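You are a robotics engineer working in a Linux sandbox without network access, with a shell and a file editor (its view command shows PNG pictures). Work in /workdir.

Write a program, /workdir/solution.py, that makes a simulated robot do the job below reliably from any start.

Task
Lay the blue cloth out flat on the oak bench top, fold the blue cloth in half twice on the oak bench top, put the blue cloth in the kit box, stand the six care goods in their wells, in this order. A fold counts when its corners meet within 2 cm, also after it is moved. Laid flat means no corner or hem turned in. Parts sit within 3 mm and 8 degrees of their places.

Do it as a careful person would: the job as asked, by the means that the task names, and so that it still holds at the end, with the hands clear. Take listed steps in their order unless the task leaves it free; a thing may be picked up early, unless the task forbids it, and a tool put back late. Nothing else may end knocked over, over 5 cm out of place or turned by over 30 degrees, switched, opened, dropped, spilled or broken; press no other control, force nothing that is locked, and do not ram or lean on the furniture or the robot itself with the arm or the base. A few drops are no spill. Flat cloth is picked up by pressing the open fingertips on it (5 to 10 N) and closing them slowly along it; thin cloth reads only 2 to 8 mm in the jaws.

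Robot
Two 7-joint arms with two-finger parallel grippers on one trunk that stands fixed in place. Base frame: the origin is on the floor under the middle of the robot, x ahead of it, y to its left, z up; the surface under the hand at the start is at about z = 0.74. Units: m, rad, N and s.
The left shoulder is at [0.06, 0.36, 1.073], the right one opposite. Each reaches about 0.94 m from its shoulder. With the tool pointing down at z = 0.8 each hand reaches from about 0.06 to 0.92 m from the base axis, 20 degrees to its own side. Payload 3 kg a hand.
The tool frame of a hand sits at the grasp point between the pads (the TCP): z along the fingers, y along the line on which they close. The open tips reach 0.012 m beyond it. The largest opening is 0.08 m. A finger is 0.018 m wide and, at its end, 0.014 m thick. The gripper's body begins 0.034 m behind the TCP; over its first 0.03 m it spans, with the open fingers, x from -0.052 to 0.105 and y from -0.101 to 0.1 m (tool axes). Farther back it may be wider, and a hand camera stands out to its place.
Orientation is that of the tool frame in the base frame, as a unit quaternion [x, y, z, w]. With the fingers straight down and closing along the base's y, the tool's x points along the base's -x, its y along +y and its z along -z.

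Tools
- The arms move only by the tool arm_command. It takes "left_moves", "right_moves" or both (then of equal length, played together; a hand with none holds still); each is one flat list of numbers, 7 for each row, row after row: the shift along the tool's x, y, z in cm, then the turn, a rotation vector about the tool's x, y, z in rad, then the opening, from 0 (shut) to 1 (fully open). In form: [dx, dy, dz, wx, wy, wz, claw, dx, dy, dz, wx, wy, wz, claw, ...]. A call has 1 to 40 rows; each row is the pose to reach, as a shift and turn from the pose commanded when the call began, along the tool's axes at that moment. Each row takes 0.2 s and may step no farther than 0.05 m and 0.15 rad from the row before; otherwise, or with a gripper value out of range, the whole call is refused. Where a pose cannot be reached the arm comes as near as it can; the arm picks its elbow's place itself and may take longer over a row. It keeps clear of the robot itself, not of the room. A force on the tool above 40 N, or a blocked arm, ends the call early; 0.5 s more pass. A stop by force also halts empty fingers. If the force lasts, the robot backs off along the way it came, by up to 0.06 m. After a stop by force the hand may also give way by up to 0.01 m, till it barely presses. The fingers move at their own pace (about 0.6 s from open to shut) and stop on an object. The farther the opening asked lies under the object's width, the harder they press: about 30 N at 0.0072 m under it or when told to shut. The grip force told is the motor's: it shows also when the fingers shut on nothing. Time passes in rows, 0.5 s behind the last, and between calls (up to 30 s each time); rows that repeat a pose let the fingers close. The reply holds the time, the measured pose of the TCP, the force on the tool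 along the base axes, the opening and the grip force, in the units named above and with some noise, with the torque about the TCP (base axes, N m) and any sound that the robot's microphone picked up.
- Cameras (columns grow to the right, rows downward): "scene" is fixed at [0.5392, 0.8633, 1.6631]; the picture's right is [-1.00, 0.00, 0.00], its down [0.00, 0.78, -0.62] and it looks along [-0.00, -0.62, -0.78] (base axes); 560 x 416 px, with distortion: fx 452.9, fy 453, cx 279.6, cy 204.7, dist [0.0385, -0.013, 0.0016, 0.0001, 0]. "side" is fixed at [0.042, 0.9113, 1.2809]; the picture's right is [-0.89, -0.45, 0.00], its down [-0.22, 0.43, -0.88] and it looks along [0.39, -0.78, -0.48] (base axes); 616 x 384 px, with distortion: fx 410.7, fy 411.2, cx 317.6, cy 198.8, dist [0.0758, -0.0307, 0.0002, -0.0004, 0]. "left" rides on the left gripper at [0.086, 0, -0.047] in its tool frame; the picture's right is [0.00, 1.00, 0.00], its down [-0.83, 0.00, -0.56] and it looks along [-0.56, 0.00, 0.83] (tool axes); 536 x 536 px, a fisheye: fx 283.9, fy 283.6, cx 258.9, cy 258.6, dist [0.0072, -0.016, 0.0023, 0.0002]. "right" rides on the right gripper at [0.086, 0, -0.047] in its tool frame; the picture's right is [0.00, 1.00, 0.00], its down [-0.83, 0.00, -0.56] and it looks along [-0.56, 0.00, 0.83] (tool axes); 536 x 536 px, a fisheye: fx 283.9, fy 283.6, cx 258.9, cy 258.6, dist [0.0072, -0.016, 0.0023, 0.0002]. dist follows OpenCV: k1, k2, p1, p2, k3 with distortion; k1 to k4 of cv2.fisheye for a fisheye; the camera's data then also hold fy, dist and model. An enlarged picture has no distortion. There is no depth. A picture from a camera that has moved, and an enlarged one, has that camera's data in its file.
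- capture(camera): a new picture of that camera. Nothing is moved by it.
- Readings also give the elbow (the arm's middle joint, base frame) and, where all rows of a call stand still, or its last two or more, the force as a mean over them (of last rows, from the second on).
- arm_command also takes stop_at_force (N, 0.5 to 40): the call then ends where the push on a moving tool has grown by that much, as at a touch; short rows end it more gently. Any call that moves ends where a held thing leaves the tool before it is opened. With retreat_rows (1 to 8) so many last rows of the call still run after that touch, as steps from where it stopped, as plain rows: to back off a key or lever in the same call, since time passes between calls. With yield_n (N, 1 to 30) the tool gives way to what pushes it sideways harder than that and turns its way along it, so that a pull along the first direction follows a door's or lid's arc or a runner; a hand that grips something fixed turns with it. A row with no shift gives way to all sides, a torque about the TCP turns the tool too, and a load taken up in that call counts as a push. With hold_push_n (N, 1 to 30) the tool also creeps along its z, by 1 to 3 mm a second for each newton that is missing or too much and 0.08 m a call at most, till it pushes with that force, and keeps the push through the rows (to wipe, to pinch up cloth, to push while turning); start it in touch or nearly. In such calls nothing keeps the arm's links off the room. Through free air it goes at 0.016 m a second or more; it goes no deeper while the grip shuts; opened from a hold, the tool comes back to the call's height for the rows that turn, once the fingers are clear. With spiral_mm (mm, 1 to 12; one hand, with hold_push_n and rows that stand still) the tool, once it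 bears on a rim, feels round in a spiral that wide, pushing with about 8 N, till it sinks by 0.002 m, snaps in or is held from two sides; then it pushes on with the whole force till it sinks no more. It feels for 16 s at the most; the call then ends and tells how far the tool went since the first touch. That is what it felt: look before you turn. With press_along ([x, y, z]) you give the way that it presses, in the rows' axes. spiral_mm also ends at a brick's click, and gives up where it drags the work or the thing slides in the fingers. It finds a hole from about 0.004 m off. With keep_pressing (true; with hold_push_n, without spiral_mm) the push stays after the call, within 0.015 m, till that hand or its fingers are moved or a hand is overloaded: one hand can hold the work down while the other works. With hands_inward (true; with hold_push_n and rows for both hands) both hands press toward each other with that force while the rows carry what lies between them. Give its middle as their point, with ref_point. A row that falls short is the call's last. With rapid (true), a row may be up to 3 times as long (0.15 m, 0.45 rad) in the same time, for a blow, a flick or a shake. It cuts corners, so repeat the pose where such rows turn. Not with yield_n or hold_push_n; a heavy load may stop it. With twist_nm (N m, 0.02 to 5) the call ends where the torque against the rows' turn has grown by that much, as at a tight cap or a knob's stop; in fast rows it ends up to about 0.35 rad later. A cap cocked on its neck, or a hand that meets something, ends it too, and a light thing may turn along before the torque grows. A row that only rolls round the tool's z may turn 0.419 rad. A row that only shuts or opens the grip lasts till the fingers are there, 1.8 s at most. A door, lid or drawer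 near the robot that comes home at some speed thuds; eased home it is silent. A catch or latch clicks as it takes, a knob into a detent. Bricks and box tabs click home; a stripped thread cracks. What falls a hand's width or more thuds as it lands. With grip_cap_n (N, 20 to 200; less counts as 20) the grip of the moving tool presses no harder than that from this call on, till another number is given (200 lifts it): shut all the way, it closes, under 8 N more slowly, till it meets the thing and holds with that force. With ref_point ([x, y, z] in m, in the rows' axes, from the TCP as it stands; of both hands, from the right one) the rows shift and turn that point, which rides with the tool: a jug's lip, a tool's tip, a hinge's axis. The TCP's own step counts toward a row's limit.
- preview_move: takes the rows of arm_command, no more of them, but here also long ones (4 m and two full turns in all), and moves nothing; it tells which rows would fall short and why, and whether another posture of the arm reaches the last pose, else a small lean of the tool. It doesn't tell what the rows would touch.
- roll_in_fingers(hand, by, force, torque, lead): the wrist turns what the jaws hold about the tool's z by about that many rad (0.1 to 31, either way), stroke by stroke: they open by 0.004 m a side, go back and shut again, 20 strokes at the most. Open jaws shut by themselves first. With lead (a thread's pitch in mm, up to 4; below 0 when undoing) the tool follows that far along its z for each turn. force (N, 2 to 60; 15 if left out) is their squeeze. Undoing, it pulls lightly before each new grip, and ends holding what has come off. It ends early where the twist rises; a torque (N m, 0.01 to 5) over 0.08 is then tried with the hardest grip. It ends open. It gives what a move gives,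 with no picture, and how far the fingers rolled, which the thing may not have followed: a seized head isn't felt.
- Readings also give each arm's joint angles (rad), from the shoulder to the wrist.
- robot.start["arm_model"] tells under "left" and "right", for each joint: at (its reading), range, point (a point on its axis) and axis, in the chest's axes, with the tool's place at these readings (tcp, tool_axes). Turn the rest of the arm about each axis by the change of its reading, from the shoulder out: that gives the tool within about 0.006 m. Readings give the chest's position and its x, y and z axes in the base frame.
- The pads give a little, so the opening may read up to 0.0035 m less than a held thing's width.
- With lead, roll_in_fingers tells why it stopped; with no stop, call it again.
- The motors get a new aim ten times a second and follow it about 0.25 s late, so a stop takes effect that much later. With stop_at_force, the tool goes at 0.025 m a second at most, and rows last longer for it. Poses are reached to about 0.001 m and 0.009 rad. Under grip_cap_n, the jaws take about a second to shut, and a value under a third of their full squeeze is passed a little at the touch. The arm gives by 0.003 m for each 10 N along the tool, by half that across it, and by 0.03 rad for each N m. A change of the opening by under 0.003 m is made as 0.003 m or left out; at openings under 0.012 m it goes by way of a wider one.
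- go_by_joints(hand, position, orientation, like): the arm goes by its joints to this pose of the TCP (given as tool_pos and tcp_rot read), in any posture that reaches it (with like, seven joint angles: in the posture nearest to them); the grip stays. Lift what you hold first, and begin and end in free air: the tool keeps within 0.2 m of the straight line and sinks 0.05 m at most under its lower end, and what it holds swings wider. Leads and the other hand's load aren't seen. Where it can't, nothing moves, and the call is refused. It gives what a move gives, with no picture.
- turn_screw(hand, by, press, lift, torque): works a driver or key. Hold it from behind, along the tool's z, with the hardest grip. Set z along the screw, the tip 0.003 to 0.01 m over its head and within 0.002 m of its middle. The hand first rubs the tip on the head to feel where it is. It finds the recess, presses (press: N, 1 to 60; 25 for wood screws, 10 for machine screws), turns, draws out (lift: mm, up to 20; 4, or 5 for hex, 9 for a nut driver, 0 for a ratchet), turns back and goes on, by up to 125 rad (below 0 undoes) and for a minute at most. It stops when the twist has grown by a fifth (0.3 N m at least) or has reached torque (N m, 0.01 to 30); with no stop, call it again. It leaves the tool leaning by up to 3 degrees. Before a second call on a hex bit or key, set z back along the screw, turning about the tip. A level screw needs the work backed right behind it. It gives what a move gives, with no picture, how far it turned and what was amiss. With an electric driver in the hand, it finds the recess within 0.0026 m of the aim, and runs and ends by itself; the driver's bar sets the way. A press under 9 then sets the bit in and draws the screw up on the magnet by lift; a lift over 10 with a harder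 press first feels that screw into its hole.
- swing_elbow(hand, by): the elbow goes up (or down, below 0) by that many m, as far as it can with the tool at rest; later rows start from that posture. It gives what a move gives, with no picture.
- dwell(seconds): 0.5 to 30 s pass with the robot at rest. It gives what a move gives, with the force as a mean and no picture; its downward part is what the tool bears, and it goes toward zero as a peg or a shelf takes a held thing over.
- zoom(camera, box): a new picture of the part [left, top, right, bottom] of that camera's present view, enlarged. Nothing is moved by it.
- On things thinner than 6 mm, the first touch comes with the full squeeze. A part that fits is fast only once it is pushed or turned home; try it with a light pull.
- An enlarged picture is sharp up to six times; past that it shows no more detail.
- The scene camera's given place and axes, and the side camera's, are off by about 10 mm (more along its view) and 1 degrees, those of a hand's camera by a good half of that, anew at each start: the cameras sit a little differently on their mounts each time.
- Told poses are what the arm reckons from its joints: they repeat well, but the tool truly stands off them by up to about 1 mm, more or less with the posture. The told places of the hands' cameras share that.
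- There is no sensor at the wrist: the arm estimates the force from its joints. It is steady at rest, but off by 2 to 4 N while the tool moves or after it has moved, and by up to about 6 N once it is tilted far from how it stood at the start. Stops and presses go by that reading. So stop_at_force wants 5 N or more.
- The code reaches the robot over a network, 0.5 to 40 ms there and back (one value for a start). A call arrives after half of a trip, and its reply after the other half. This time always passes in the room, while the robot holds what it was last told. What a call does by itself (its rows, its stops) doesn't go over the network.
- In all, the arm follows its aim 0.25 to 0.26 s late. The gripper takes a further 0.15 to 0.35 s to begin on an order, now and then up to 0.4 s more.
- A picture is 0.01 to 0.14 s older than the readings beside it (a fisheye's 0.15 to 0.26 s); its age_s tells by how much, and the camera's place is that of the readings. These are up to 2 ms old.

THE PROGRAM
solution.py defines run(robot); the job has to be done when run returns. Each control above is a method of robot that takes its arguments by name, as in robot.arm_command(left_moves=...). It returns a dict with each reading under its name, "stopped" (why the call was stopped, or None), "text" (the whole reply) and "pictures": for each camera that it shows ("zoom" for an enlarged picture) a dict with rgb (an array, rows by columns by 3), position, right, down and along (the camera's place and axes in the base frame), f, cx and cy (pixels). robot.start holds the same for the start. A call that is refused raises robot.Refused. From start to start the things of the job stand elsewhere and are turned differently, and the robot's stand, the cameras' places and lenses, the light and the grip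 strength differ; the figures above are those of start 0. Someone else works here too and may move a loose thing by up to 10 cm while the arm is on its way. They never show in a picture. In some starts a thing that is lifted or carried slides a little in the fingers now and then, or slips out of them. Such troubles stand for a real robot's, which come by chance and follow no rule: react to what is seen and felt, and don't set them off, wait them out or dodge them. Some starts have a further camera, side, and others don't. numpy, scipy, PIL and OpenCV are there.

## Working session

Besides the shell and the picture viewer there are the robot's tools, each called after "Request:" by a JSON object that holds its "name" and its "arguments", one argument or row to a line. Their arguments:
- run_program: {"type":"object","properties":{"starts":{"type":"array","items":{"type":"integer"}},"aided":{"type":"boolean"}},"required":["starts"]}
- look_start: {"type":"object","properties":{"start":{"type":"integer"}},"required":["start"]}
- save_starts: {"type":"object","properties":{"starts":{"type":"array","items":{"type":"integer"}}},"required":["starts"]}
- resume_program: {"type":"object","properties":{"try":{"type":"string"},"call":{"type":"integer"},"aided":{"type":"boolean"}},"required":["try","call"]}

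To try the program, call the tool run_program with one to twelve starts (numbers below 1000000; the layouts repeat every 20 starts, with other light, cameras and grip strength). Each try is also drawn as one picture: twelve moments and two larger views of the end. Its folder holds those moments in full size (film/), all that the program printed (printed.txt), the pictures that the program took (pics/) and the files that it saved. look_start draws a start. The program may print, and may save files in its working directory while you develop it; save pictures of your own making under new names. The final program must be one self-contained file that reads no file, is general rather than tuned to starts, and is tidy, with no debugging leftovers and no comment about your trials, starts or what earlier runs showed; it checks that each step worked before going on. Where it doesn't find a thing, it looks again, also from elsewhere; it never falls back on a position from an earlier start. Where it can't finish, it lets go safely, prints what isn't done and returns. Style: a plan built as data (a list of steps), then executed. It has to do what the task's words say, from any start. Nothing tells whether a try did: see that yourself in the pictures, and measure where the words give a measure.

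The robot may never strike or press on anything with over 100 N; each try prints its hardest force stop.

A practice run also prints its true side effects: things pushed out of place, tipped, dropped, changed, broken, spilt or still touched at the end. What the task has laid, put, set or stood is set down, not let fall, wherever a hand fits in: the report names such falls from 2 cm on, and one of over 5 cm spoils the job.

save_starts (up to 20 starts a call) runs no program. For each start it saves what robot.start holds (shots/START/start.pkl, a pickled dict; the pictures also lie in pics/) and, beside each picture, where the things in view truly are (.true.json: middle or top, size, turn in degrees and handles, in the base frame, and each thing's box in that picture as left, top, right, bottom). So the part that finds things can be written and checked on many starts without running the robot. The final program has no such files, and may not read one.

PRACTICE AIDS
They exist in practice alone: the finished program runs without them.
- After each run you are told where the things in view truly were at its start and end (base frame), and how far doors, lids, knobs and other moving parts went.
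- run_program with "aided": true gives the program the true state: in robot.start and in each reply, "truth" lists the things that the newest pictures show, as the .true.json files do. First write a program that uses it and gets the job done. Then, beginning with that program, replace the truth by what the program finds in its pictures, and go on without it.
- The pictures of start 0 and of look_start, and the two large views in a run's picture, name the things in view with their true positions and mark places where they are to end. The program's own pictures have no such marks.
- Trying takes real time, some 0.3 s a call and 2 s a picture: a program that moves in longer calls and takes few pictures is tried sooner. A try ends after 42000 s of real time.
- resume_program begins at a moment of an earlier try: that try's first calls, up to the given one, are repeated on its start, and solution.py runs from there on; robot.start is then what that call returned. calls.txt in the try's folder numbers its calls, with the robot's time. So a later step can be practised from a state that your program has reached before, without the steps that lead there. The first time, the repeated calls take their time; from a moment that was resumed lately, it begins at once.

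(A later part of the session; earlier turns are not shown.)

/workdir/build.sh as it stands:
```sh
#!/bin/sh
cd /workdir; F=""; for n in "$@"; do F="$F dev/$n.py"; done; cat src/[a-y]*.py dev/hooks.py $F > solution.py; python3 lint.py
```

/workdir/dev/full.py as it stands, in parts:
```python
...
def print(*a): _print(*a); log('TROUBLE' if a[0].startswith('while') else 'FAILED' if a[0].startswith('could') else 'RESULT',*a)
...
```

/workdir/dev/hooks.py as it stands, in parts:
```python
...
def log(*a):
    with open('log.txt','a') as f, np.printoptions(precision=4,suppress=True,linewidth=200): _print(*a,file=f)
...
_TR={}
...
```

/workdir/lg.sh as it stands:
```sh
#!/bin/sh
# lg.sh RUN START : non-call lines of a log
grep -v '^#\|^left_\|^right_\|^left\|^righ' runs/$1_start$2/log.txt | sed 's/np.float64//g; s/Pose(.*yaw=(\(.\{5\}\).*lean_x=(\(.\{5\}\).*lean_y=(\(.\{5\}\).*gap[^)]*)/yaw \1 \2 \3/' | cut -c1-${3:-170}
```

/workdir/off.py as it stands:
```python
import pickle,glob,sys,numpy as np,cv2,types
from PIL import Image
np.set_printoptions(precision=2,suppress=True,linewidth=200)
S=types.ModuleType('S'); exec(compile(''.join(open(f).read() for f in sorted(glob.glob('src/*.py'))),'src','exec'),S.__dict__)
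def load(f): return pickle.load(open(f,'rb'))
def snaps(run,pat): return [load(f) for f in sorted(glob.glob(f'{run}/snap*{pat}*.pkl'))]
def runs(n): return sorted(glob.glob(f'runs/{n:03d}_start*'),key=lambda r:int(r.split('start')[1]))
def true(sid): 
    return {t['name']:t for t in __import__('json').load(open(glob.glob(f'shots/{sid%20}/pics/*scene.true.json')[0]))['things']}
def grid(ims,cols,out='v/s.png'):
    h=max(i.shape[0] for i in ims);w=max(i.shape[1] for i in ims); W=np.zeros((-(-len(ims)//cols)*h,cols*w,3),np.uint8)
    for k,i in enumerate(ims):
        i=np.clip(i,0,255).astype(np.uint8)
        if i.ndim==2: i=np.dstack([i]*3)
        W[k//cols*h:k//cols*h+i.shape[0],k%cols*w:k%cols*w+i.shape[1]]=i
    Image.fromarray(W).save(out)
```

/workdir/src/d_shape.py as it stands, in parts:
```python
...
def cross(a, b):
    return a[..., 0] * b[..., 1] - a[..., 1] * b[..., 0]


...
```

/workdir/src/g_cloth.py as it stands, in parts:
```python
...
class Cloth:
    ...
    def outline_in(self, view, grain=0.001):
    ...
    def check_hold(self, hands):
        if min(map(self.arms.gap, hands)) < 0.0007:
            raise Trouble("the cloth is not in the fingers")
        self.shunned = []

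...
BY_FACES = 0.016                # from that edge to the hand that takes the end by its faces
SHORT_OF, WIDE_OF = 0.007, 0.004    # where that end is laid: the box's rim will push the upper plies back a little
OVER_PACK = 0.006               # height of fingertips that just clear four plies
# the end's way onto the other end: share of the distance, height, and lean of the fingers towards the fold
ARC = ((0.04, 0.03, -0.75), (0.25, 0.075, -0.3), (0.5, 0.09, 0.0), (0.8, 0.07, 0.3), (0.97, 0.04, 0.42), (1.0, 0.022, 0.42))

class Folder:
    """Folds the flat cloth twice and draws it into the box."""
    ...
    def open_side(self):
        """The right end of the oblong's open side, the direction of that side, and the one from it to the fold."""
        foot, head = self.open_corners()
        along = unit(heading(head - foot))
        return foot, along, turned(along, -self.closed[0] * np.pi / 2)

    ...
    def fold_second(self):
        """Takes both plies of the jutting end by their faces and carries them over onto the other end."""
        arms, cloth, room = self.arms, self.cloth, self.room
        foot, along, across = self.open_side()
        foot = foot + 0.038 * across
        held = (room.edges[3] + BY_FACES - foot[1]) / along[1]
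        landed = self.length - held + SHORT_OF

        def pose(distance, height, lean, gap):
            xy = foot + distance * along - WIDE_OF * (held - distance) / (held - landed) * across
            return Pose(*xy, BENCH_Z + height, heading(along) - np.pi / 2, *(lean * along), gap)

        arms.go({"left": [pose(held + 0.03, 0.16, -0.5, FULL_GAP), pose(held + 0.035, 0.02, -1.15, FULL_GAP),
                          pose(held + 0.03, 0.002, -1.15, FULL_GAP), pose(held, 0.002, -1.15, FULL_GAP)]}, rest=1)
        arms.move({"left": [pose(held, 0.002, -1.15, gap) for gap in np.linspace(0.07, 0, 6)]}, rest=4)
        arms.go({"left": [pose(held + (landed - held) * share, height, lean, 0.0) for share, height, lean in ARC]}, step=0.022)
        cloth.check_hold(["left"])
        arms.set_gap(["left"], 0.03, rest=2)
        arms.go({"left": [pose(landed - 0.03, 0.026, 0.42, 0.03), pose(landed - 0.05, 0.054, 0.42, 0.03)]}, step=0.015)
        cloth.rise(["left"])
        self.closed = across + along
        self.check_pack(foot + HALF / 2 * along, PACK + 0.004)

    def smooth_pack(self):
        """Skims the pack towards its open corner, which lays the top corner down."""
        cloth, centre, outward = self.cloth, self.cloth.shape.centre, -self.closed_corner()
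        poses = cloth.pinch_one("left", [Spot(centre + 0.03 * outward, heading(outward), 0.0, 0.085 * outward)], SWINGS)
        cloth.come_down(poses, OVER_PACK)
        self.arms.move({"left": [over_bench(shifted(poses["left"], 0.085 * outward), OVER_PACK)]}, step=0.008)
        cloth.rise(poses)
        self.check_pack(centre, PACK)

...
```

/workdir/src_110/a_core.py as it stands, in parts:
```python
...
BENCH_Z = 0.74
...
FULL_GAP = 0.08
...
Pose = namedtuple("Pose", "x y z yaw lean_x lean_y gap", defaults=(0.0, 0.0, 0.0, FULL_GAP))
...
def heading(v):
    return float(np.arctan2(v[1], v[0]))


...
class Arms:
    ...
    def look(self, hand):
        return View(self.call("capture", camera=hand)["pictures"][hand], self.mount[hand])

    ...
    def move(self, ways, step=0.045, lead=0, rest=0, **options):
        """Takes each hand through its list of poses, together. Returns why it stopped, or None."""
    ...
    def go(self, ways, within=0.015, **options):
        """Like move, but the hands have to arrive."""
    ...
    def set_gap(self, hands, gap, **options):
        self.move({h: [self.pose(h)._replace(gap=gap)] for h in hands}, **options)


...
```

```bash
cd /workdir; python3 t68.py 117 2>&1 | head -90
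```

```text
117_start169 -1 f2   25 [3, -5, 4]      [3, -7, 5]      [22, -9, 7]    
117_start169 -1 sm   24 [-5, -3, 3]     [-7, -3, 4]     [-11, -20, 6]  
117_start169 -1 f3   24 [3, -4, 4]      [4, -7, 4]      [21, -10, 7]   
117_start169 -1 box  33 [6, -2, 3]      [8, 3, 2]       [33, 1, 2]     
117_start169 -1 f2   27 [-5, -5, 3]     [-3, -12, 5]    [16, 1, 19]    
117_start169 -1 sm   18 [-6, 5, 3]      [-12, 3, 4]     [-12, -7, 11]  
117_start169 -1 f3   19 [-5, -6, 3]     [-3, -12, 4]    [8, -12, 12]   
117_start169 -1 box  26 [2, 0, 5]       [6, -7, 4]      [23, -8, 9]    
117_start170 -1 f2   22 [0, -2, 8]      [-3, -7, 10]    [16, 0, 15]    
117_start170 -1 sm   14 [-1, 0, 7]      [-7, 3, 9]      [-9, -5, 10]   
117_start170 -1 f3   15 [0, -2, 7]      [-2, -8, 9]     [7, -9, 10]    
117_start170 -1 box  15 [3, 2, 8]       [2, -1, 9]      [13, -2, 8]    
117_start171 1 f2    7 [-3, -1, 3]     [-4, -4, 4]     [-5, -1, 5]    
117_start171 1 sm    7 [3, 2, 3]       [4, 4, 4]       [5, 1, 4]      
117_start171 1 f3    8 [-3, -2, 3]     [-4, -5, 4]     [-5, -1, 5]    
117_start171 1 box   8 [0, 2, 4]       [-2, 3, 5]      [-1, 5, 6]     
117_start171 1 f2   15 [0, -3, 2]      [-7, -13, 1]    [-6, -8, 3]    
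117_start171 1 sm   15 [0, 3, 1]       [7, 13, 1]      [6, 9, 2]      
117_start171 1 f3   14 [-1, -3, 1]     [-7, -12, 1]    [-6, -7, 2]    
117_start171 1 box   8 [3, 2, 1]       [0, 1, 2]       [5, 5, 3]      
117_start171 1 f2   13 [1, -5, 0]      [-8, -5, 6]     [-8, -1, 8]    
117_start171 1 sm   11 [-1, 5, 0]      [8, 5, 5]       [8, 2, 6]      
117_start171 1 f3   12 [0, -6, 0]      [-9, -5, 5]     [-8, -1, 7]    
117_start171 1 box  14 [2, 0, 1]       [-6, 4, 8]      [-2, 10, 9]    
117_start173 -1 f2   35 [1, -2, 1]      [-33, 5, 8]     [-18, -1, 19]  
117_start173 -1 f2   18 [-5, -3, 8]     [-11, -3, 13]   [-7, 1, 17]    
117_start173 -1 sm   18 [-4, 6, 5]      [-4, 12, 9]     [-1, 10, 15]   
117_start173 -1 f3   18 [-6, -4, 6]     [-12, -4, 10]   [-9, -1, 16]   
117_start173 -1 box  18 [-1, 3, 8]      [-8, 1, 11]     [-1, 7, 17]    
117_start174 -1 f2   14 [-1, -1, 2]     [0, -1, 13]     [7, 0, 12]     
117_start174 -1 sm   12 [0, 1, 2]       [-1, 1, 12]     [-4, -5, 9]    
117_start174 -1 f3   12 [0, -2, 2]      [0, -2, 12]     [6, -5, 9]     
117_start174 -1 box  15 [-1, -1, 3]     [2, -4, 11]     [9, -9, 7]     
117_start174 -1 f2   16 [-3, -3, 7]     [4, -8, 1]      [6, -8, 13]    
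117_start174 -1 sm   15 [-4, 3, 5]      [-9, -5, 1]     [-9, -6, 11]   
117_start174 -1 f3   16 [-2, -3, 6]     [6, -8, 1]      [8, -8, 12]    
117_start174 -1 box  19 [0, -1, 8]      [9, -4, 2]      [12, -4, 14]   
117_start176 1 f2   21 [-5, -5, 1]     [-21, -2, 0]    [-21, -1, 2]   
117_start176 1 sm   21 [5, 5, 1]       [21, 2, 0]      [21, 1, 2]     
117_start176 1 f3   21 [-5, -4, 1]     [-21, 0, 0]     [-20, 0, 2]    
117_start176 1 box  18 [0, 1, 1]       [-16, 8, 1]     [-11, 8, 4]    
117_start176 1 f2   23 [3, -3, 0]      [-19, 2, 1]     [-14, 3, 6]    
117_start176 1 sm   23 [-3, 3, 0]      [19, -2, 0]     [13, -2, 5]    
117_start176 1 f3   23 [2, -3, 0]      [-20, 2, 1]     [-14, 1, 5]    
117_start176 1 box  22 [1, -1, 0]      [-18, 10, 3]    [-8, 11, 7]    
117_start176 -1 f2   15 [-2, 12, 0]     [-11, 2, 6]     [-11, 4, 8]    
117_start176 -1 sm   15 [13, 2, 0]      [2, 11, 4]      [4, 11, 6]     
117_start176 -1 f3   14 [-3, 12, 0]     [-11, 1, 4]     [-10, 2, 6]    
117_start176 -1 box  17 [-5, 16, 2]     [-11, 12, 4]    [-9, 12, 6]    
117_start177 1 f2   18 [-6, -5, 0]     [-12, -13, 3]   [-12, -10, 7]  
117_start177 1 sm   17 [6, 4, 0]       [12, 12, 1]     [12, 9, 4]     
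117_start177 1 f3   18 [-7, -4, 0]     [-13, -12, 2]   [-12, -10, 4]  
117_start177 1 box   9 [-5, 0, 0]      [-6, -7, 2]     [-5, -6, 4]    
117_start177 -1 f2   20 [-5, -3, 2]     [-19, 3, 6]     [-16, 8, 8]    
117_start177 -1 sm   20 [-4, 3, 2]      [-2, 20, 1]     [2, 19, 4]     
117_start177 -1 f3   20 [-4, -4, 3]     [-20, 2, 2]     [-18, 6, 5]    
117_start177 -1 box  43 [-6, 4, 2]      [-23, 27, 0]    [-18, 39, 0]   
117_start178 -1 f2   10 [-2, -2, 0]     [-10, -3, 0]    [-5, -4, 2]    
117_start178 -1 sm   10 [-2, 1, 0]      [-4, 9, 0]      [-6, 5, 3]     
117_start178 -1 f3   10 [-1, -3, 0]     [-9, -5, 0]     [-4, -7, 2]    
117_start178 -1 box   6 [0, 0, 1]       [-6, -1, 1]     [-2, 0, 3]     
117_start178 1 f2   31 [0, -1, 0]      [-31, 1, 0]     [-30, 0, 4]    
117_start178 -1 f2   14 [2, 2, 8]       [-6, -2, 13]    [-4, 3, 12]    
117_start178 -1 sm   12 [0, -1, 6]      [-3, 7, 9]      [1, 4, 9]      
117_start178 -1 f3   12 [2, 1, 7]       [-6, -3, 10]    [-4, 1, 10]    
117_start178 -1 box  16 [3, 6, 11]      [-2, 3, 15]     [2, 9, 13]     
117_start179 -1 f2   16 [2, -3, 1]      [-14, -3, -2]   [-11, -1, 10]  
117_start179 -1 sm   16 [-3, -2, 0]     [-4, 14, -2]    [-1, 12, 8]    
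117_start179 -1 f3   16 [3, -3, 1]      [-13, -4, -2]   [-11, -1, 9]   
117_start179 -1 box  13 [0, 0, 1]       [-10, 0, -3]    [-7, 1, 10]    
117_start179 -1 f2   11 [6, -3, 5]      [2, -6, 9]      [6, -3, 9]     
117_start179 -1 sm    9 [-3, -5, 3]     [-7, -1, 5]     [-6, -4, 5]    
117_start179 -1 f3   10 [5, -4, 4]      [1, -7, 6]      [5, -6, 6]     
117_start179 -1 box  13 [4, 1, 5]       [5, 1, 6]       [12, 1, 5]     
117_start179 -1 f2    8 [1, -3, 1]      [1, -7, 2]      [2, -5, 6]     
117_start179 -1 sm    8 [-3, -1, 1]     [-7, -1, 1]     [-6, -3, 5]    
117_start179 -1 f3    8 [2, -3, 1]      [2, -7, 1]      [3, -6, 5]     
117_start179 -1 box  14 [4, 0, 1]       [7, -1, 2]      [12, 0, 7]     
f2 [[-1.0, -2.0, 3.0], [-10.0, -4.0, 5.0], [-4.0, -2.0, 9.0]] [[3.0, 4.0, 3.0], [10.0, 5.0, 5.0], [13.0, 4.0, 5.0]]
sm [[-1.0, 2.0, 2.0], [0.0, 5.0, 4.0], [0.0, 2.0, 7.0]] [[4.0, 3.0, 2.0], [9.0, 7.0, 4.0], [9.0, 9.0, 3.0]]
f3 [[-1.0, -2.0, 3.0], [-7.0, -5.0, 4.0], [-3.0, -4.0, 7.0]] [[3.0, 4.0, 2.0], [8.0, 4.0, 4.0], [10.0, 5.0, 4.0]]
box [[1.0, 2.0, 3.0], [-4.0, 3.0, 4.0], [3.0, 4.0, 7.0]] [[3.0, 4.0, 3.0], [9.0, 8.0, 4.0], [12.0, 10.0, 4.0]]
```

```bash
cd /workdir; cat > t69.py <<'EOF'
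import glob,re,sys,numpy as np
# second fold: geometry before and after
for f in sorted(sum((glob.glob(f'runs/{r}_*/log.txt') for r in sys.argv[1:]),[])):
    L=open(f).read().split('\n'); var=[l for l in L if l.startswith('VARIANT')][0]
    for i,l in enumerate(L):
        if l.startswith('WAY'): s=np.sign(float(re.findall(r'-?\d+',l)[0]))
        if l.startswith('RES edge'): edge=float(l.split()[2]); C0=np.array(eval(l[l.index('[['):]))
        if l.startswith('STEP fold the cloth in half again'):
            P=[]
            for m in L[i+1:i+30]:
                if ' L=[' in m: P.append(eval(m[m.index(' L=[')+3:m.index('] F=')+1]))
                if ' snap' in m and '([[' in m: C=np.array(eval(m[m.index('([[')+1:m.index(']]')+2])); break
            else: continue
            if len(P)<4: continue
            o=np.argsort(C0[:,1]); foot,head=o[:2],o[2:]
            grip=P[1][1]; rel=P[2][1]
            print(f[5:17],var[8:].replace('limit=52,loop=1',''),int(s),'x=%.2f'%C0[:,0].mean(),'jut',np.int32((C0[head,1]-edge)*1000),'z',np.int32((C0[head,2]-.74)*1000),'len',np.int32((C0[head,1].mean()-C0[foot,1])*1000),
              'end-tcp',np.int32((C0[head,1]-grip)*1000),'rel-foot',int((rel-C0[foot,1].mean())*1000),'| foot moved',np.int32((C[foot,1]-C0[foot,1])*1000),'rel-end',np.int32((rel-C[head,1])*1000),'over',np.int32((C[foot,1].mean()-C[head,1])*1000),'o',re.findall(r' o=([\d.]+)',L[i+3])[:1])
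EOF
python3 t69.py 117
```

```text
117_start169 ,JUT=.024 -1 x=0.56 jut [14 22] z [1 2] len [289 283] end-tcp [-2  5] rel-foot 15 | foot moved [-41 -44] rel-end [38 57] over [-20  -1] o ['0.0022']
117_start169 ,JUT=.024 -1 x=0.56 jut [20 24] z [-18 -13] len [278 277] end-tcp [3 7] rel-foot 10 | foot moved [-50 -46] rel-end [40 59] over [-18   0] o ['0.0022']
117_start170  -1 x=0.60 jut [16 23] z [-15  -8] len [281 272] end-tcp [0 7] rel-foot 3 | foot moved [-57 -66] rel-end [50 69] over [-15   3] o ['0.0026']
117_start171  1 x=0.56 jut [21 23] z [  4 -12] len [283 283] end-tcp [5 7] rel-foot 6 | foot moved [-52 -49] rel-end [59 60] over [2 3] o ['0.0022']
117_start171  1 x=0.56 jut [15 17] z [-4 -3] len [287 282] end-tcp [0 1] rel-foot 6 | foot moved [10  5] rel-end [5 6] over [6 7] o ['0.002']
117_start171  1 x=0.56 jut [19 20] z [-5 -2] len [286 283] end-tcp [3 4] rel-foot 12 | foot moved [5 3] rel-end [16 16] over [8 8] o ['0.0022']
117_start173 ,JUT=.024 -1 x=0.64 jut [13 16] z [-23 -19] len [273 271] end-tcp [-2  1] rel-foot 11 | foot moved [23 22] rel-end [ 7 22] over [18 33] o ['0.0023']
117_start173 ,JUT=.024 -1 x=0.65 jut [13 19] z [-14  -6] len [277 275] end-tcp [-2  3] rel-foot 3 | foot moved [-1  2] rel-end [ 7 11] over [4 8] o ['0.0023']
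117_start174  -1 x=0.56 jut [20 21] z [-8 -8] len [283 282] end-tcp [4 5] rel-foot 6 | foot moved [-55 -55] rel-end [61 54] over [ 0 -7] o ['0.0022']
117_start174  -1 x=0.56 jut [21 22] z [-15   2] len [283 280] end-tcp [4 5] rel-foot 11 | foot moved [-37 -43] rel-end [44 46] over [-7 -5] o ['0.0022']
117_start176  1 x=0.57 jut [21 22] z [3 0] len [287 284] end-tcp [4 5] rel-foot 6 | foot moved [11 13] rel-end [12 12] over [18 18] o ['0.0022']
117_start176  1 x=0.56 jut [13 20] z [-7  0] len [283 283] end-tcp [-3  3] rel-foot 9 | foot moved [17 14] rel-end [ 9 14] over [15 20] o ['0.0022']
117_start176  -1 x=0.56 jut [15 18] z [2 1] len [289 285] end-tcp [0 3] rel-foot 9 | foot moved [8 7] rel-end [11 11] over [9 9] o ['0.0022']
117_start177  1 x=0.48 jut [18 22] z [ 0 -6] len [288 282] end-tcp [1 5] rel-foot 5 | foot moved [-3 -3] rel-end [17 17] over [9 9] o ['0.0025']
117_start177  -1 x=0.55 jut [20 21] z [-6 -7] len [286 281] end-tcp [3 4] rel-foot 3 | foot moved [-1 -1] rel-end [20 17] over [16 13] o ['0.0022']
117_start178  -1 x=0.56 jut [19 20] z [15  1] len [283 283] end-tcp [3 4] rel-foot 6 | foot moved [-5 -3] rel-end [20 15] over [9 4] o ['0.0023']
117_start178  1 x=0.54 jut [13 18] z [15  0] len [284 283] end-tcp [-2  2] rel-foot 3 | foot moved [26 25] rel-end [7 6] over [30 29] o ['0.0021']
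117_start178  -1 x=0.56 jut [16 19] z [1 1] len [288 281] end-tcp [0 3] rel-foot 1 | foot moved [-1 -5] rel-end [10 12] over [5 7] o ['0.0025']
117_start179 ,JUT=.024 -1 x=0.56 jut [12 17] z [-8  6] len [286 281] end-tcp [-3  1] rel-foot 11 | foot moved [21 18] rel-end [4 7] over [12 15] o ['0.0022']
117_start179 ,JUT=.024 -1 x=0.56 jut [13 22] z [-9  0] len [288 279] end-tcp [-3  5] rel-foot 16 | foot moved [10  7] rel-end [4 8] over [-3  1] o ['0.0022']
117_start179 ,JUT=.024 -1 x=0.56 jut [20 21] z [-2  6] len [287 284] end-tcp [4 5] rel-foot 15 | foot moved [5 3] rel-end [ 9 10] over [-1  0] o ['0.0022']
```

```bash
cd /workdir; cat dev/x.py; cat t60.py; cat t38.py
```

```text
def run(robot):
    V.update(variant()); g=V.get; globals().update({k:v for k,v in V.items() if k.isupper()}); a,room,C=rebuild(robot,g('base','077_start136')); F=Folder(C); room.look_at_box=lambda:None
    TAG[0]='see'; cam=[h for h in HANDS if h in robot.start['pictures']]; cam=cam[0] if len(cam)==1 else g('cam','left'); s=C.shape=C.outline_in(a.look(cam)); report('pre',s)
    F.closed=np.array([np.sign(s.centre[0]-np.mean(_TR['blue cloth']['own_corners'],0)[0]),0]); F.length=norm(np.subtract(*F.open_corners())); log('RES closed',F.closed,F.length,F.lane())
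    for n in g('steps',('slide_over_edge','fold_second','smooth_pack','bring_to_box','stow')):
        if isinstance(n,float): globals()['OVER_PACK']=n; n='smooth_pack'
        try: log('CALL',n,_N[0]); getattr(F,n)()
        except Trouble as e:
            log('TROUBLE',e)
            if 'lie on' not in str(e): break
from off import *
# t60.py cols px halfsize(m) run/start:n,n : enhanced plan views round the cloth
cols=int(sys.argv[1]); N=int(sys.argv[2]); h=float(sys.argv[3]); ims=[]
for a in sys.argv[4:]:
    r,_,ns=a.partition(':'); run=f'runs/{r.replace("/","_start")}'
    for n in ns.split(','):
        d=load(glob.glob(run+f'/snap{int(n):03d}*.pkl')[0]); v=S.View(d['pic'],d['mount']); v.colour=np.float32(d['pic']['rgb'])
        C=np.array(d['cloth']['own_corners']); c=np.array(d['cloth']['centre'][:2]); g=2*h/N
        p=v.plan(c-h,c+h,.743,g)[:N,:N]; m=np.median(p[N//2-30:N//2+30,N//2-30:N//2+30].reshape(-1,3),0); p=np.ascontiguousarray(np.clip((p-m)*2.5+[90,130,190],0,255).astype(np.uint8)[::-1,::-1])
        for i in np.argsort(C[:,2]):
            q=N-1-(C[i,:2]-c+h)/g; cv2.circle(p,(int(q[1]),int(q[0])),2,(255,0,0),-1); cv2.putText(p,f'{(C[i,2]-.74)*1000:.0f}',(int(q[1])+3,int(q[0])),0,.35,(255,255,255),1)
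        cv2.putText(p,f'{r}:{n}',(4,14),0,.5,(0,0,0),1); ims.append(p)
grid(ims,cols)
from off import *
# t38.py cols px run/start:n,n : whole pictures
cols=int(sys.argv[1]); N=int(sys.argv[2]); ims=[]
for a in sys.argv[3:]:
    r,_,ns=a.partition(':'); run=f'runs/{r.replace("/","_start")}'
    for n in ns.split(','):
        f=glob.glob(run+f'/snap{int(n):03d}*.pkl')[0]; d=load(f); p=np.ascontiguousarray(d['pic']['rgb']); k=N/max(p.shape[:2])
        p=cv2.resize(p,None,fx=k,fy=k,interpolation=cv2.INTER_CUBIC); cv2.putText(p,f'{r}:{n}',(4,14),0,.5,(255,255,0),1); ims.append(p)
grid(ims,cols)
```

```bash
cd /workdir; cp dev/x.py dev/x_steps.py; cat > dev/y.py <<'EOF'
def _f2(self):
    arms, cloth, room = self.arms, self.cloth, self.room
    foot, along, across = self.open_side()
    foot = foot + 0.038 * across
    held = (room.edges[3] + BY_FACES - foot[1]) / along[1]
    landed = self.length - held + SHORT_OF
    def pose(distance, height, lean, gap):
        xy = foot + distance * along - WIDE_OF * (held - distance) / (held - landed) * across
        return Pose(*xy, BENCH_Z + height, heading(along) - np.pi / 2, *(lean * along), gap)
    def peek(t):
        arms.look('left'); c=np.array(_TR['blue cloth']['own_corners']); log('PEEK',t,np.int32(np.round((c-[*foot,.74])*1000)).tolist())
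    peek('before')
    arms.go({"left": [pose(held + 0.03, 0.16, -0.5, FULL_GAP), pose(held + 0.035, 0.02, -1.15, FULL_GAP),
                      pose(held + 0.03, 0.002, -1.15, FULL_GAP), pose(held, 0.002, -1.15, FULL_GAP)]}, rest=1)
    arms.move({"left": [pose(held, 0.002, -1.15, gap) for gap in np.linspace(0.07, 0, 6)]}, rest=4)
    peek('shut')
    for share, height, lean in ARC:
        arms.go({"left": [pose(held + (landed - held) * share, height, lean, 0.0)]}, step=0.022); peek(share)
    arms.set_gap(["left"], 0.03, rest=2); peek('open')
    arms.go({"left": [pose(landed - 0.03, 0.026, 0.42, 0.03), pose(landed - 0.05, 0.054, 0.42, 0.03)]}, step=0.015); peek('out')
Folder.fold_second=_f2
EOF
./build.sh res full x y; echo "base='110_start158',steps=('slide_over_edge','fold_second')" > queue.txt
```

```text
attr? room min
attr? goods get
unused start_id
unused thing
```

Request:
{"name": "resume_program", "arguments": {
  "try": "110_start158",
  "call": 130,
  "aided": true
}}

```text
start 158: the program ran to its end; ended at 273 s after 28 calls; force stops 0; side effects: none; picture: runs/118_start158/film.png
truly, at the start (base frame, m): blue cloth middle [0.644, 0.336, 0.758], its own corners [[0.549, 0.361, 0.762], [0.623, 0.332, 0.741], [0.617, 0.275, 0.755], [0.681, 0.449, 0.741]], 29% lying open; oak bench top top [0.69, 0.01, 0.74], turned -90.0 degrees; kit box top [0.6, -0.168, 0.744], turned -90.0 degrees; teal wash bottle middle [0.533, -0.497, 0.775], turned 136.0 degrees; yellow wax stick middle [0.396, -0.26, 0.768], turned -74.0 degrees; pink polish jar middle [0.565, -0.009, 0.761], turned -105.0 degrees; red dusting brush middle [0.408, -0.408, 0.768], turned -8.0 degrees; green silk reel middle [0.446, -0.416, 0.763], turned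 88.0 degrees; purple pearl vial middle [0.474, -0.211, 0.765], turned 117.0 degrees; navy kit box middle [0.6, -0.22, 0.753], turned -90.0 degrees
truly, at the end (base frame, m): blue cloth middle [0.598, 0.416, 0.745], its own corners [[0.541, 0.346, 0.752], [0.539, 0.34, 0.741], [0.536, 0.346, 0.741], [0.54, 0.348, 0.741]], 26% lying open; oak bench top top [0.69, 0.01, 0.74], turned -90.0 degrees; kit box top [0.6, -0.168, 0.744], turned -90.0 degrees; teal wash bottle middle [0.533, -0.497, 0.775], turned 136.0 degrees; yellow wax stick middle [0.396, -0.26, 0.768], turned -74.0 degrees; pink polish jar middle [0.641, -0.438, 0.761], turned -147.0 degrees; red dusting brush middle [0.408, -0.408, 0.768], turned -8.0 degrees; green silk reel middle [0.446, -0.416, 0.763], turned 88.0 degrees; purple pearl vial middle [0.474, -0.211, 0.765], turned 117.0 degrees; navy kit box middle [0.6, -0.22, 0.753], turned -90.0 degrees; purple seed bead jar middle [0.975, 0.33, 0.782], turned -81.0 degrees; green seed bead jar middle [0.985, 0.42, 0.782], turned -90.0 degrees; orange seed bead jar middle [0.97, 0.51, 0.782], turned -99.0 degrees
```

```bash
cd /workdir; grep PEEK runs/118_start158/log.txt; ls runs/118_start158; python3 t38.py 4 330 118/158:4,5,6,7,8,9,10,11
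```

```text
PEEK before [[-35, 281, -7], [-38, 283, 8], [-37, -1, 5], [-33, 0, 1]]
PEEK shut [[-34, 284, -6], [-38, 287, 6], [-41, 13, 5], [-37, 14, 1]]
PEEK 0.04 [[-36, 273, 27], [-37, 272, 37], [-41, 13, 5], [-37, 14, 1]]
PEEK 0.25 [[-36, 216, 72], [-37, 210, 79], [-41, 13, 5], [-37, 14, 1]]
PEEK 0.5 [[-35, 148, 88], [-36, 141, 93], [-41, 13, 6], [-37, 14, 1]]
PEEK 0.8 [[-35, 69, 71], [-37, 60, 72], [-41, 11, 6], [-37, 12, 1]]
PEEK 0.97 [[-35, 23, 40], [-36, 13, 40], [-39, 6, 7], [-36, 7, 1]]
PEEK 1.0 [[-33, 17, 25], [-36, 5, 24], [-39, 4, 5], [-35, 6, 1]]
PEEK open [[-34, 4, 13], [-36, -2, 4], [-39, 4, 3], [-35, 6, 1]]
PEEK out [[-34, 4, 12], [-36, -2, 1], [-39, 4, 1], [-35, 6, 1]]
calls.txt
film
film.png
log.txt
pics
printed.txt
snap001_see_left.pkl
snap002_see_left.pkl
snap003_see_left.pkl
snap004_see_left.pkl
snap005_see_left.pkl
snap006_see_left.pkl
snap007_see_left.pkl
snap008_see_left.pkl
snap009_see_left.pkl
snap010_see_left.pkl
snap011_see_left.pkl
snap012_see_left.pkl
solution.py
```

View /workdir/v/s.png

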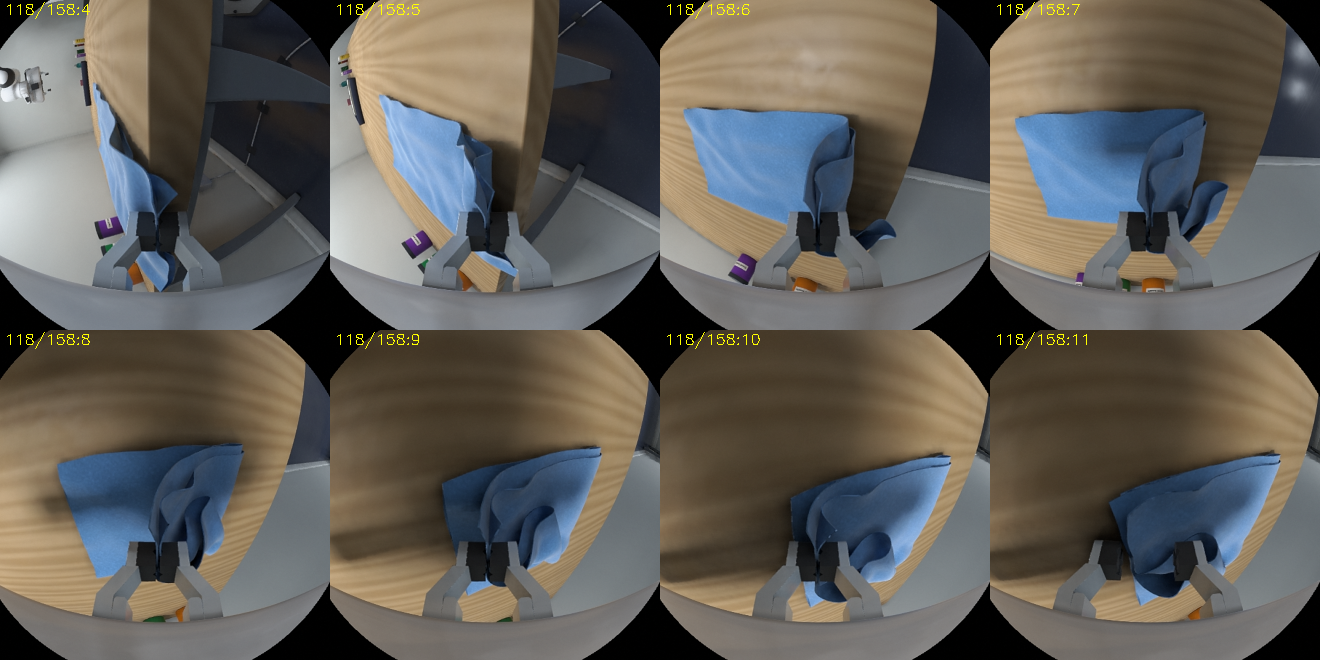

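```bash
cd /workdir; cat off.py; python3 - <<'EOF'
import re
p='/workdir/src/g_cloth.py'; s=open(p).read()
s=s.replace('''        arms.go({"left": [pose(held + (landed - held) * share, height, lean, 0.0) for share, height, lean in ARC]}, step=0.022)
        cloth.check_hold(["left"])
''','''        arms.go({"left": arc(LIFTING)}, step=0.022, rest=1)
        cloth.check_hold(["left"])
        foot = foot + self.hem_from(foot, along) * along
        arms.go({"left": arc(LANDING)}, step=0.022)
''')
s=s.replace('''            return Pose(*xy, BENCH_Z + height, heading(along) - np.pi / 2, *(lean * along), gap)

''','''            return Pose(*xy, BENCH_Z + height, heading(along) - np.pi / 2, *(lean * along), gap)

        def arc(stations):
            return [pose(held + (landed - held) * share, height, lean, 0.0) for share, height, lean in stations]

''')
s=s.replace('''    def smooth_pack(self):''','''    def hem_from(self, xy, along):
        """How far the oblong's lying end has slid from this place while the other end was taken up."""
        shape = self.cloth.outline_in(self.arms.look("left"))
        offsets = shape.points - xy if shape else np.zeros((0, 2))
        slid = offsets[(np.abs(cross(offsets, along)) < 0.025) & (np.abs(offsets @ along) < 0.04)] @ along
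        return float(np.median(slid[slid < slid.min() + 0.012])) if len(slid) > 10 else 0.0

    def smooth_pack(self):''')
s=s.replace('''ARC = ((0.04, 0.03, -0.75), (0.25, 0.075, -0.3), (0.5, 0.09, 0.0), (0.8, 0.07, 0.3), (0.97, 0.04, 0.42), (1.0, 0.022, 0.42))''','''LIFTING = ((0.04, 0.03, -0.75), (0.25, 0.075, -0.3), (0.5, 0.09, 0.0), (0.8, 0.07, 0.3))
LANDING = ((0.97, 0.04, 0.42), (1.0, 0.023, 0.42))''')
s=s.replace("SHORT_OF, WIDE_OF = 0.007, 0.004","SHORT_OF, WIDE_OF = 0.005, 0.004")
open(p,'w').write(s)
EOF
./lg.sh 117 172 | cut -c1-150 | awk 'NR<90' 
```

```text
import pickle,glob,sys,numpy as np,cv2,types
from PIL import Image
np.set_printoptions(precision=2,suppress=True,linewidth=200)
S=types.ModuleType('S'); exec(compile(''.join(open(f).read() for f in sorted(glob.glob('src/*.py'))),'src','exec'),S.__dict__)
def load(f): return pickle.load(open(f,'rb'))
def snaps(run,pat): return [load(f) for f in sorted(glob.glob(f'{run}/snap*{pat}*.pkl'))]
def runs(n): return sorted(glob.glob(f'runs/{n:03d}_start*'),key=lambda r:int(r.split('start')[1]))
def true(sid): 
    return {t['name']:t for t in __import__('json').load(open(glob.glob(f'shots/{sid%20}/pics/*scene.true.json')[0]))['things']}
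def grid(ims,cols,out='v/s.png'):
    h=max(i.shape[0] for i in ims);w=max(i.shape[1] for i in ims); W=np.zeros((-(-len(ims)//cols)*h,cols*w,3),np.uint8)
    for k,i in enumerate(ims):
        i=np.clip(i,0,255).astype(np.uint8)
        if i.ndim==2: i=np.dstack([i]*3)
        W[k//cols*h:k//cols*h+i.shape[0],k%cols*w:k%cols*w+i.shape[1]]=i
    Image.fromarray(W).save(out)
VARIANT limit=52,loop=1
STEP look over the bench call 0
edges [ 0.4418  1.1397 -0.592   0.6095] bay [ 0.7058 -0.1694] work [0.6243 0.1191]
STEP get the pink polish jar out of the cloth's way call 25
STEP get the green silk reel out of the cloth's way call 25
found green silk reel stands fit 0.91 err [1.9 1.  0. ] tilt 0 0 yaw 155.0 0
pick green silk reel [ 0.5539 -0.096   0.775   0.5762  0.      0.    ] (0.025, 0.035, 0, None)
found green silk reel stands fit 0.94 err [0.2 0.7 0. ] tilt 0 0 yaw 155.0 0
FAILED could not get the green silk reel out of the cloth's way: stopped on the way: stopped in row 10 (right hand): the held thing left the tool; the
STEP get the green silk reel out of the cloth's way call 38
found green silk reel lies fit 0.91 err [ 1.9 -0.9  0.1] tilt 90 90 yaw -162.0 108
pick green silk reel [ 0.7049 -0.1889  0.7611  1.885  -0.      0.    ] (0.025, 0.0145, 0, 0.0)
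found green silk reel lies fit 0.67 err [-4.3 16.1  0.1] tilt 90 90 yaw -162.0 108
release [ 0.7232 -0.4415  0.7577]
STEP get the purple pearl vial out of the cloth's way call 65
STEP get the yellow wax stick out of the cloth's way call 65
STEP get the red dusting brush out of the cloth's way call 65
STEP get the teal wash bottle out of the cloth's way call 65
found teal wash bottle stands fit 0.89 err [ 1.  -0.2  0. ] tilt 0 0 yaw 47.0 0
pick teal wash bottle [0.644  0.0888 0.78   0.7406 0.     0.    ] (0.031, 0.04000000000000001, 0, None)
found teal wash bottle stands fit 0.89 err [0.6 0.4 0. ] tilt 0 0 yaw 47.0 0
release [ 0.7925 -0.4017  0.78  ]
STEP lay the cloth out flat call 85
SHAPE 0 area 0.308 frame [185 200] miss 65 | open 0.32 top 0.799 [ 80  68 188 166 131 133] [[-70, 34, 4], [-9, -18, -6], [-14, -85, 6], [92, 70, -6]]
TOW False [array([ 0.7136,  0.3752,  0.758 , -1.9061])]
hold {'left': 0.0026}
SHAPE 1 area 0.322 frame [164 226] miss 55 | open 0.33 top 0.782 [ 71 104 184 114 166 101] [[-38, 60, 14], [-13, -3, -10], [-24, -106, 4], [74, 50, -9
LAY False 0 [array([ 0.6674,  0.1871,  0.758 , -1.8809]), array([0.593 , 0.0276, 0.7592, 0.8659])]
hold {'left': 0.0017, 'right': 0.0023}
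SHAPE 2 area 0.636 frame [255 264] miss 76 | open 0.64 top 0.773 [205 179 257 235 351 250] [[-159, 79, -6], [-45, -92, -6], [131, -118, 18], [71, 130,
LAY False 0 [array([ 0.5281,  0.19  ,  0.758 , -0.9495]), array([0.5659, 0.0423, 0.7592, 1.5472])]
hold {'left': 0.002, 'right': 0.0023}
SHAPE 3 area 0.822 frame [273 280] miss 61 | open 0.82 top 0.766 [230 200 282 275 381 303] [[-157, 116, -3], [-77, -99, 6], [117, -150, -2], [118, 132
LAY False 0 [array([ 0.735 ,  0.1996,  0.758 , -2.1745]), array([ 0.7395, -0.0397,  0.758 ,  1.9566])]
hold {'left': 0.002, 'right': 0.0023}
SHAPE 4 area 0.944 frame [284 287] miss 16 [272 280 267 273] [381 392] tips [-4, 7, -1, -3] | open 0.95 top 0.754 [276 271 281 269 395 381] [[-131, 14
SMOOTH [-4, -1] D=377 [array([ 0.7356,  0.2214,  0.758 , -2.4204]), array([0.5354, 0.0454, 0.758 , 0.7212])]
SHAPE 5 area 0.943 frame [282 291] miss 14 [276 278 275 278] [400 382] tips [1, 4, 2, -2] | open 0.96 top 0.748 [281 277 280 280 386 404] [[-131, 143,
SMOOTH [4, -2] D=385 [array([ 0.5439,  0.2287,  0.758 , -0.8314]), array([0.7289, 0.0258, 0.7601, 2.3102])]
SHAPE 6 area 0.973 frame [286 286] miss 5 [282 281 277 283] [397 398] tips [0, 2, -1, -1] | open 0.98 top 0.747 [285 284 284 283 401 401] [[-136, 148,
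STEP fold the cloth in half call 155
FAILED could not fold the cloth in half: the cloth is not to be seen from the side
STEP lay the cloth out flat call 161
SHAPE 7 area 0.973 frame [286 286] miss 5 [282 281 278 281] [396 397] tips [1, 2, 0, 0] | open 0.98 top 0.747 [285 284 284 283 401 401] [[-136, 148, -
SMOOTH [1, 0] D=398 [array([ 0.7434,  0.2288,  0.758 , -2.4016]), array([0.5304, 0.0343, 0.758 , 0.74  ])]
SHAPE 8 area 0.976 frame [286 286] miss 5 [282 282 277 283] [399 397] tips [1, 2, 1, 1] | open 0.99 top 0.746 [287 284 284 285 402 404] [[-136, 149, -
SMOOTH [2, 1] D=400 [array([ 0.5449,  0.242 ,  0.758 , -0.8281]), array([0.7409, 0.0285, 0.7601, 2.7135])]
SHAPE 9 area 0.977 frame [286 286] miss 5 [283 282 278 282] [399 397] tips [1, 2, 2, 1] | open 0.99 top 0.746 [287 285 284 284 402 404] [[-136, 149, -
STEP fold the cloth in half call 182
FAILED could not fold the cloth in half: the cloth is not to be seen from the side
STEP lay the cloth out flat call 189
SHAPE 10 area 0.972 frame [284 285] miss 4 [282 281 278 281] [397 397] tips [2, 1, 1, 0] | open 0.99 top 0.746 [287 285 284 284 402 404] [[-136, 149, 
SMOOTH [1, 0] D=397 [array([ 0.5459,  0.2399,  0.758 , -0.8292]), array([0.74  , 0.028 , 0.7601, 2.7124])]
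SHAPE 11 area 0.981 frame [286 286] miss 4 [283 283 278 283] [398 399] tips [1, 1, 1, 1] | open 0.99 top 0.746 [286 285 284 284 403 402] [[-137, 148, 
SMOOTH [1, 1] D=401 [array([ 0.7516,  0.2361,  0.758 , -2.3962]), array([0.5376, 0.0386, 0.758 , 0.7454])]
SHAPE 12 area 0.977 frame [285 287] miss 5 [282 281 278 283] [399 397] tips [2, 2, 2, -1] | open 0.99 top 0.746 [287 286 284 285 403 404] [[-137, 148,
STEP fold the cloth in half call 209
FAILED could not fold the cloth in half: the cloth is not to be seen from the side
STEP lay the cloth out flat call 215
SHAPE 13 area 0.978 frame [286 286] miss 4 [282 281 280 283] [399 398] tips [1, 1, 1, 0] | open 0.99 top 0.746 [287 286 284 285 403 404] [[-137, 148, 
SMOOTH [1, 0] D=400 [array([ 0.5465,  0.2408,  0.758 , -0.8194]), array([0.7446, 0.0288, 0.7601, 2.7222])]
SHAPE 14 area 0.975 frame [285 286] miss 3 [283 280 279 283] [398 398] tips [1, 3, 1, -1] | open 0.99 top 0.746 [287 286 284 285 404 403] [[-138, 148,
SMOOTH [1, 1] D=401 [array([ 0.753 ,  0.2331,  0.758 , -2.3989]), array([0.5386, 0.0362, 0.758 , 0.7427])]
SHAPE 15 area 0.979 frame [286 286] miss 4 [284 282 279 282] [400 398] tips [2, 1, 1, -1] | open 1.0 top 0.746 [287 286 284 285 403 404] [[-137, 148, 
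STEP fold the cloth in half call 235
FAILED could not fold the cloth in half: the cloth is not to be seen from the side
STEP lay the cloth out flat call 241
SHAPE 16 area 0.979 frame [286 286] miss 4 [283 281 278 284] [400 397] tips [0, 1, 1, 0] | open 1.0 top 0.746 [287 286 284 285 403 404] [[-137, 148, -
SMOOTH [1, 0] D=399 [array([ 0.5489,  0.239 ,  0.758 , -0.8251]), array([0.7448, 0.0269, 0.7601, 2.7165])]
SHAPE 17 area 0.979 frame [286 287] miss 4 [282 283 279 283] [398 399] tips [2, 2, 1, 0] | open 0.99 top 0.746 [287 285 284 285 404 403] [[-138, 148, 
SMOOTH [2, 1] D=402 [array([ 0.7535,  0.2363,  0.758 , -2.3931]), array([0.5397, 0.0376, 0.758 , 0.7485])]
SHAPE 18 area 0.979 frame [286 287] miss 4 [283 281 278 285] [400 398] tips [0, 2, 1, 0] | open 1.0 top 0.746 [288 285 284 286 404 404] [[-138, 148, -
STEP fold the cloth in half call 261
FAILED could not fold the cloth in half: the cloth is not to be seen from the side
STEP lay the cloth out flat call 267
SHAPE 19 area 0.977 frame [286 286] miss 3 [284 281 281 282] [399 398] tips [1, 2, 1, -1] | open 1.0 top 0.746 [288 285 284 286 404 404] [[-138, 148, 
SMOOTH [2, -1] D=399 [array([ 0.5476,  0.2406,  0.758 , -0.8129]), array([0.7466, 0.0304, 0.7601, 2.7287])]
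SHAPE 20 area 0.982 frame [286 287] miss 3 [283 284 279 284] [400 400] tips [1, 2, 1, -1] | open 1.0 top 0.746 [287 285 284 285 403 403] [[-138, 148, 
SMOOTH [1, 1] D=402 [array([ 0.7547,  0.2374,  0.758 , -2.3903]), array([0.5411, 0.0379, 0.758 , 0.7513])]
SHAPE 21 area 0.981 frame [286 287] miss 4 [282 281 279 285] [399 399] tips [0, 2, 2, 0] | open 1.0 top 0.746 [288 285 285 286 403 405] [[-138, 148, -
STEP fold the cloth in half call 287
FAILED could not fold the cloth in half: the cloth is not to be seen from the side
STEP lay the cloth out flat call 293
SHAPE 22 area 0.978 frame [286 287] miss 3 [281 282 279 284] [398 398] tips [1, 2, 1, -1] | open 1.0 top 0.746 [288 285 285 286 403 405] [[-138, 148, 
SMOOTH [2, -1] D=400 [array([ 0.5493,  0.2395,  0.758 , -0.8164]), array([0.7478, 0.0283, 0.7601, 2.7252])]
SHAPE 23 area 0.976 frame [286 286] miss 4 [281 281 279 283] [398 398] tips [1, 2, 2, 0] | open 1.0 top 0.746 [287 285 284 286 403 403] [[-139, 147, -
SMOOTH [1, 2] D=401 [array([ 0.7549,  0.2378,  0.758 , -2.3869]), array([0.5427, 0.0381, 0.758 , 0.7547])]
SHAPE 24 area 0.978 frame [286 286] miss 3 [283 280 278 284] [399 397] tips [1, 1, 1, 0] | open 1.0 top 0.746 [288 285 283 285 403 403] [[-138, 148, -
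STEP fold the cloth in half call 313
```

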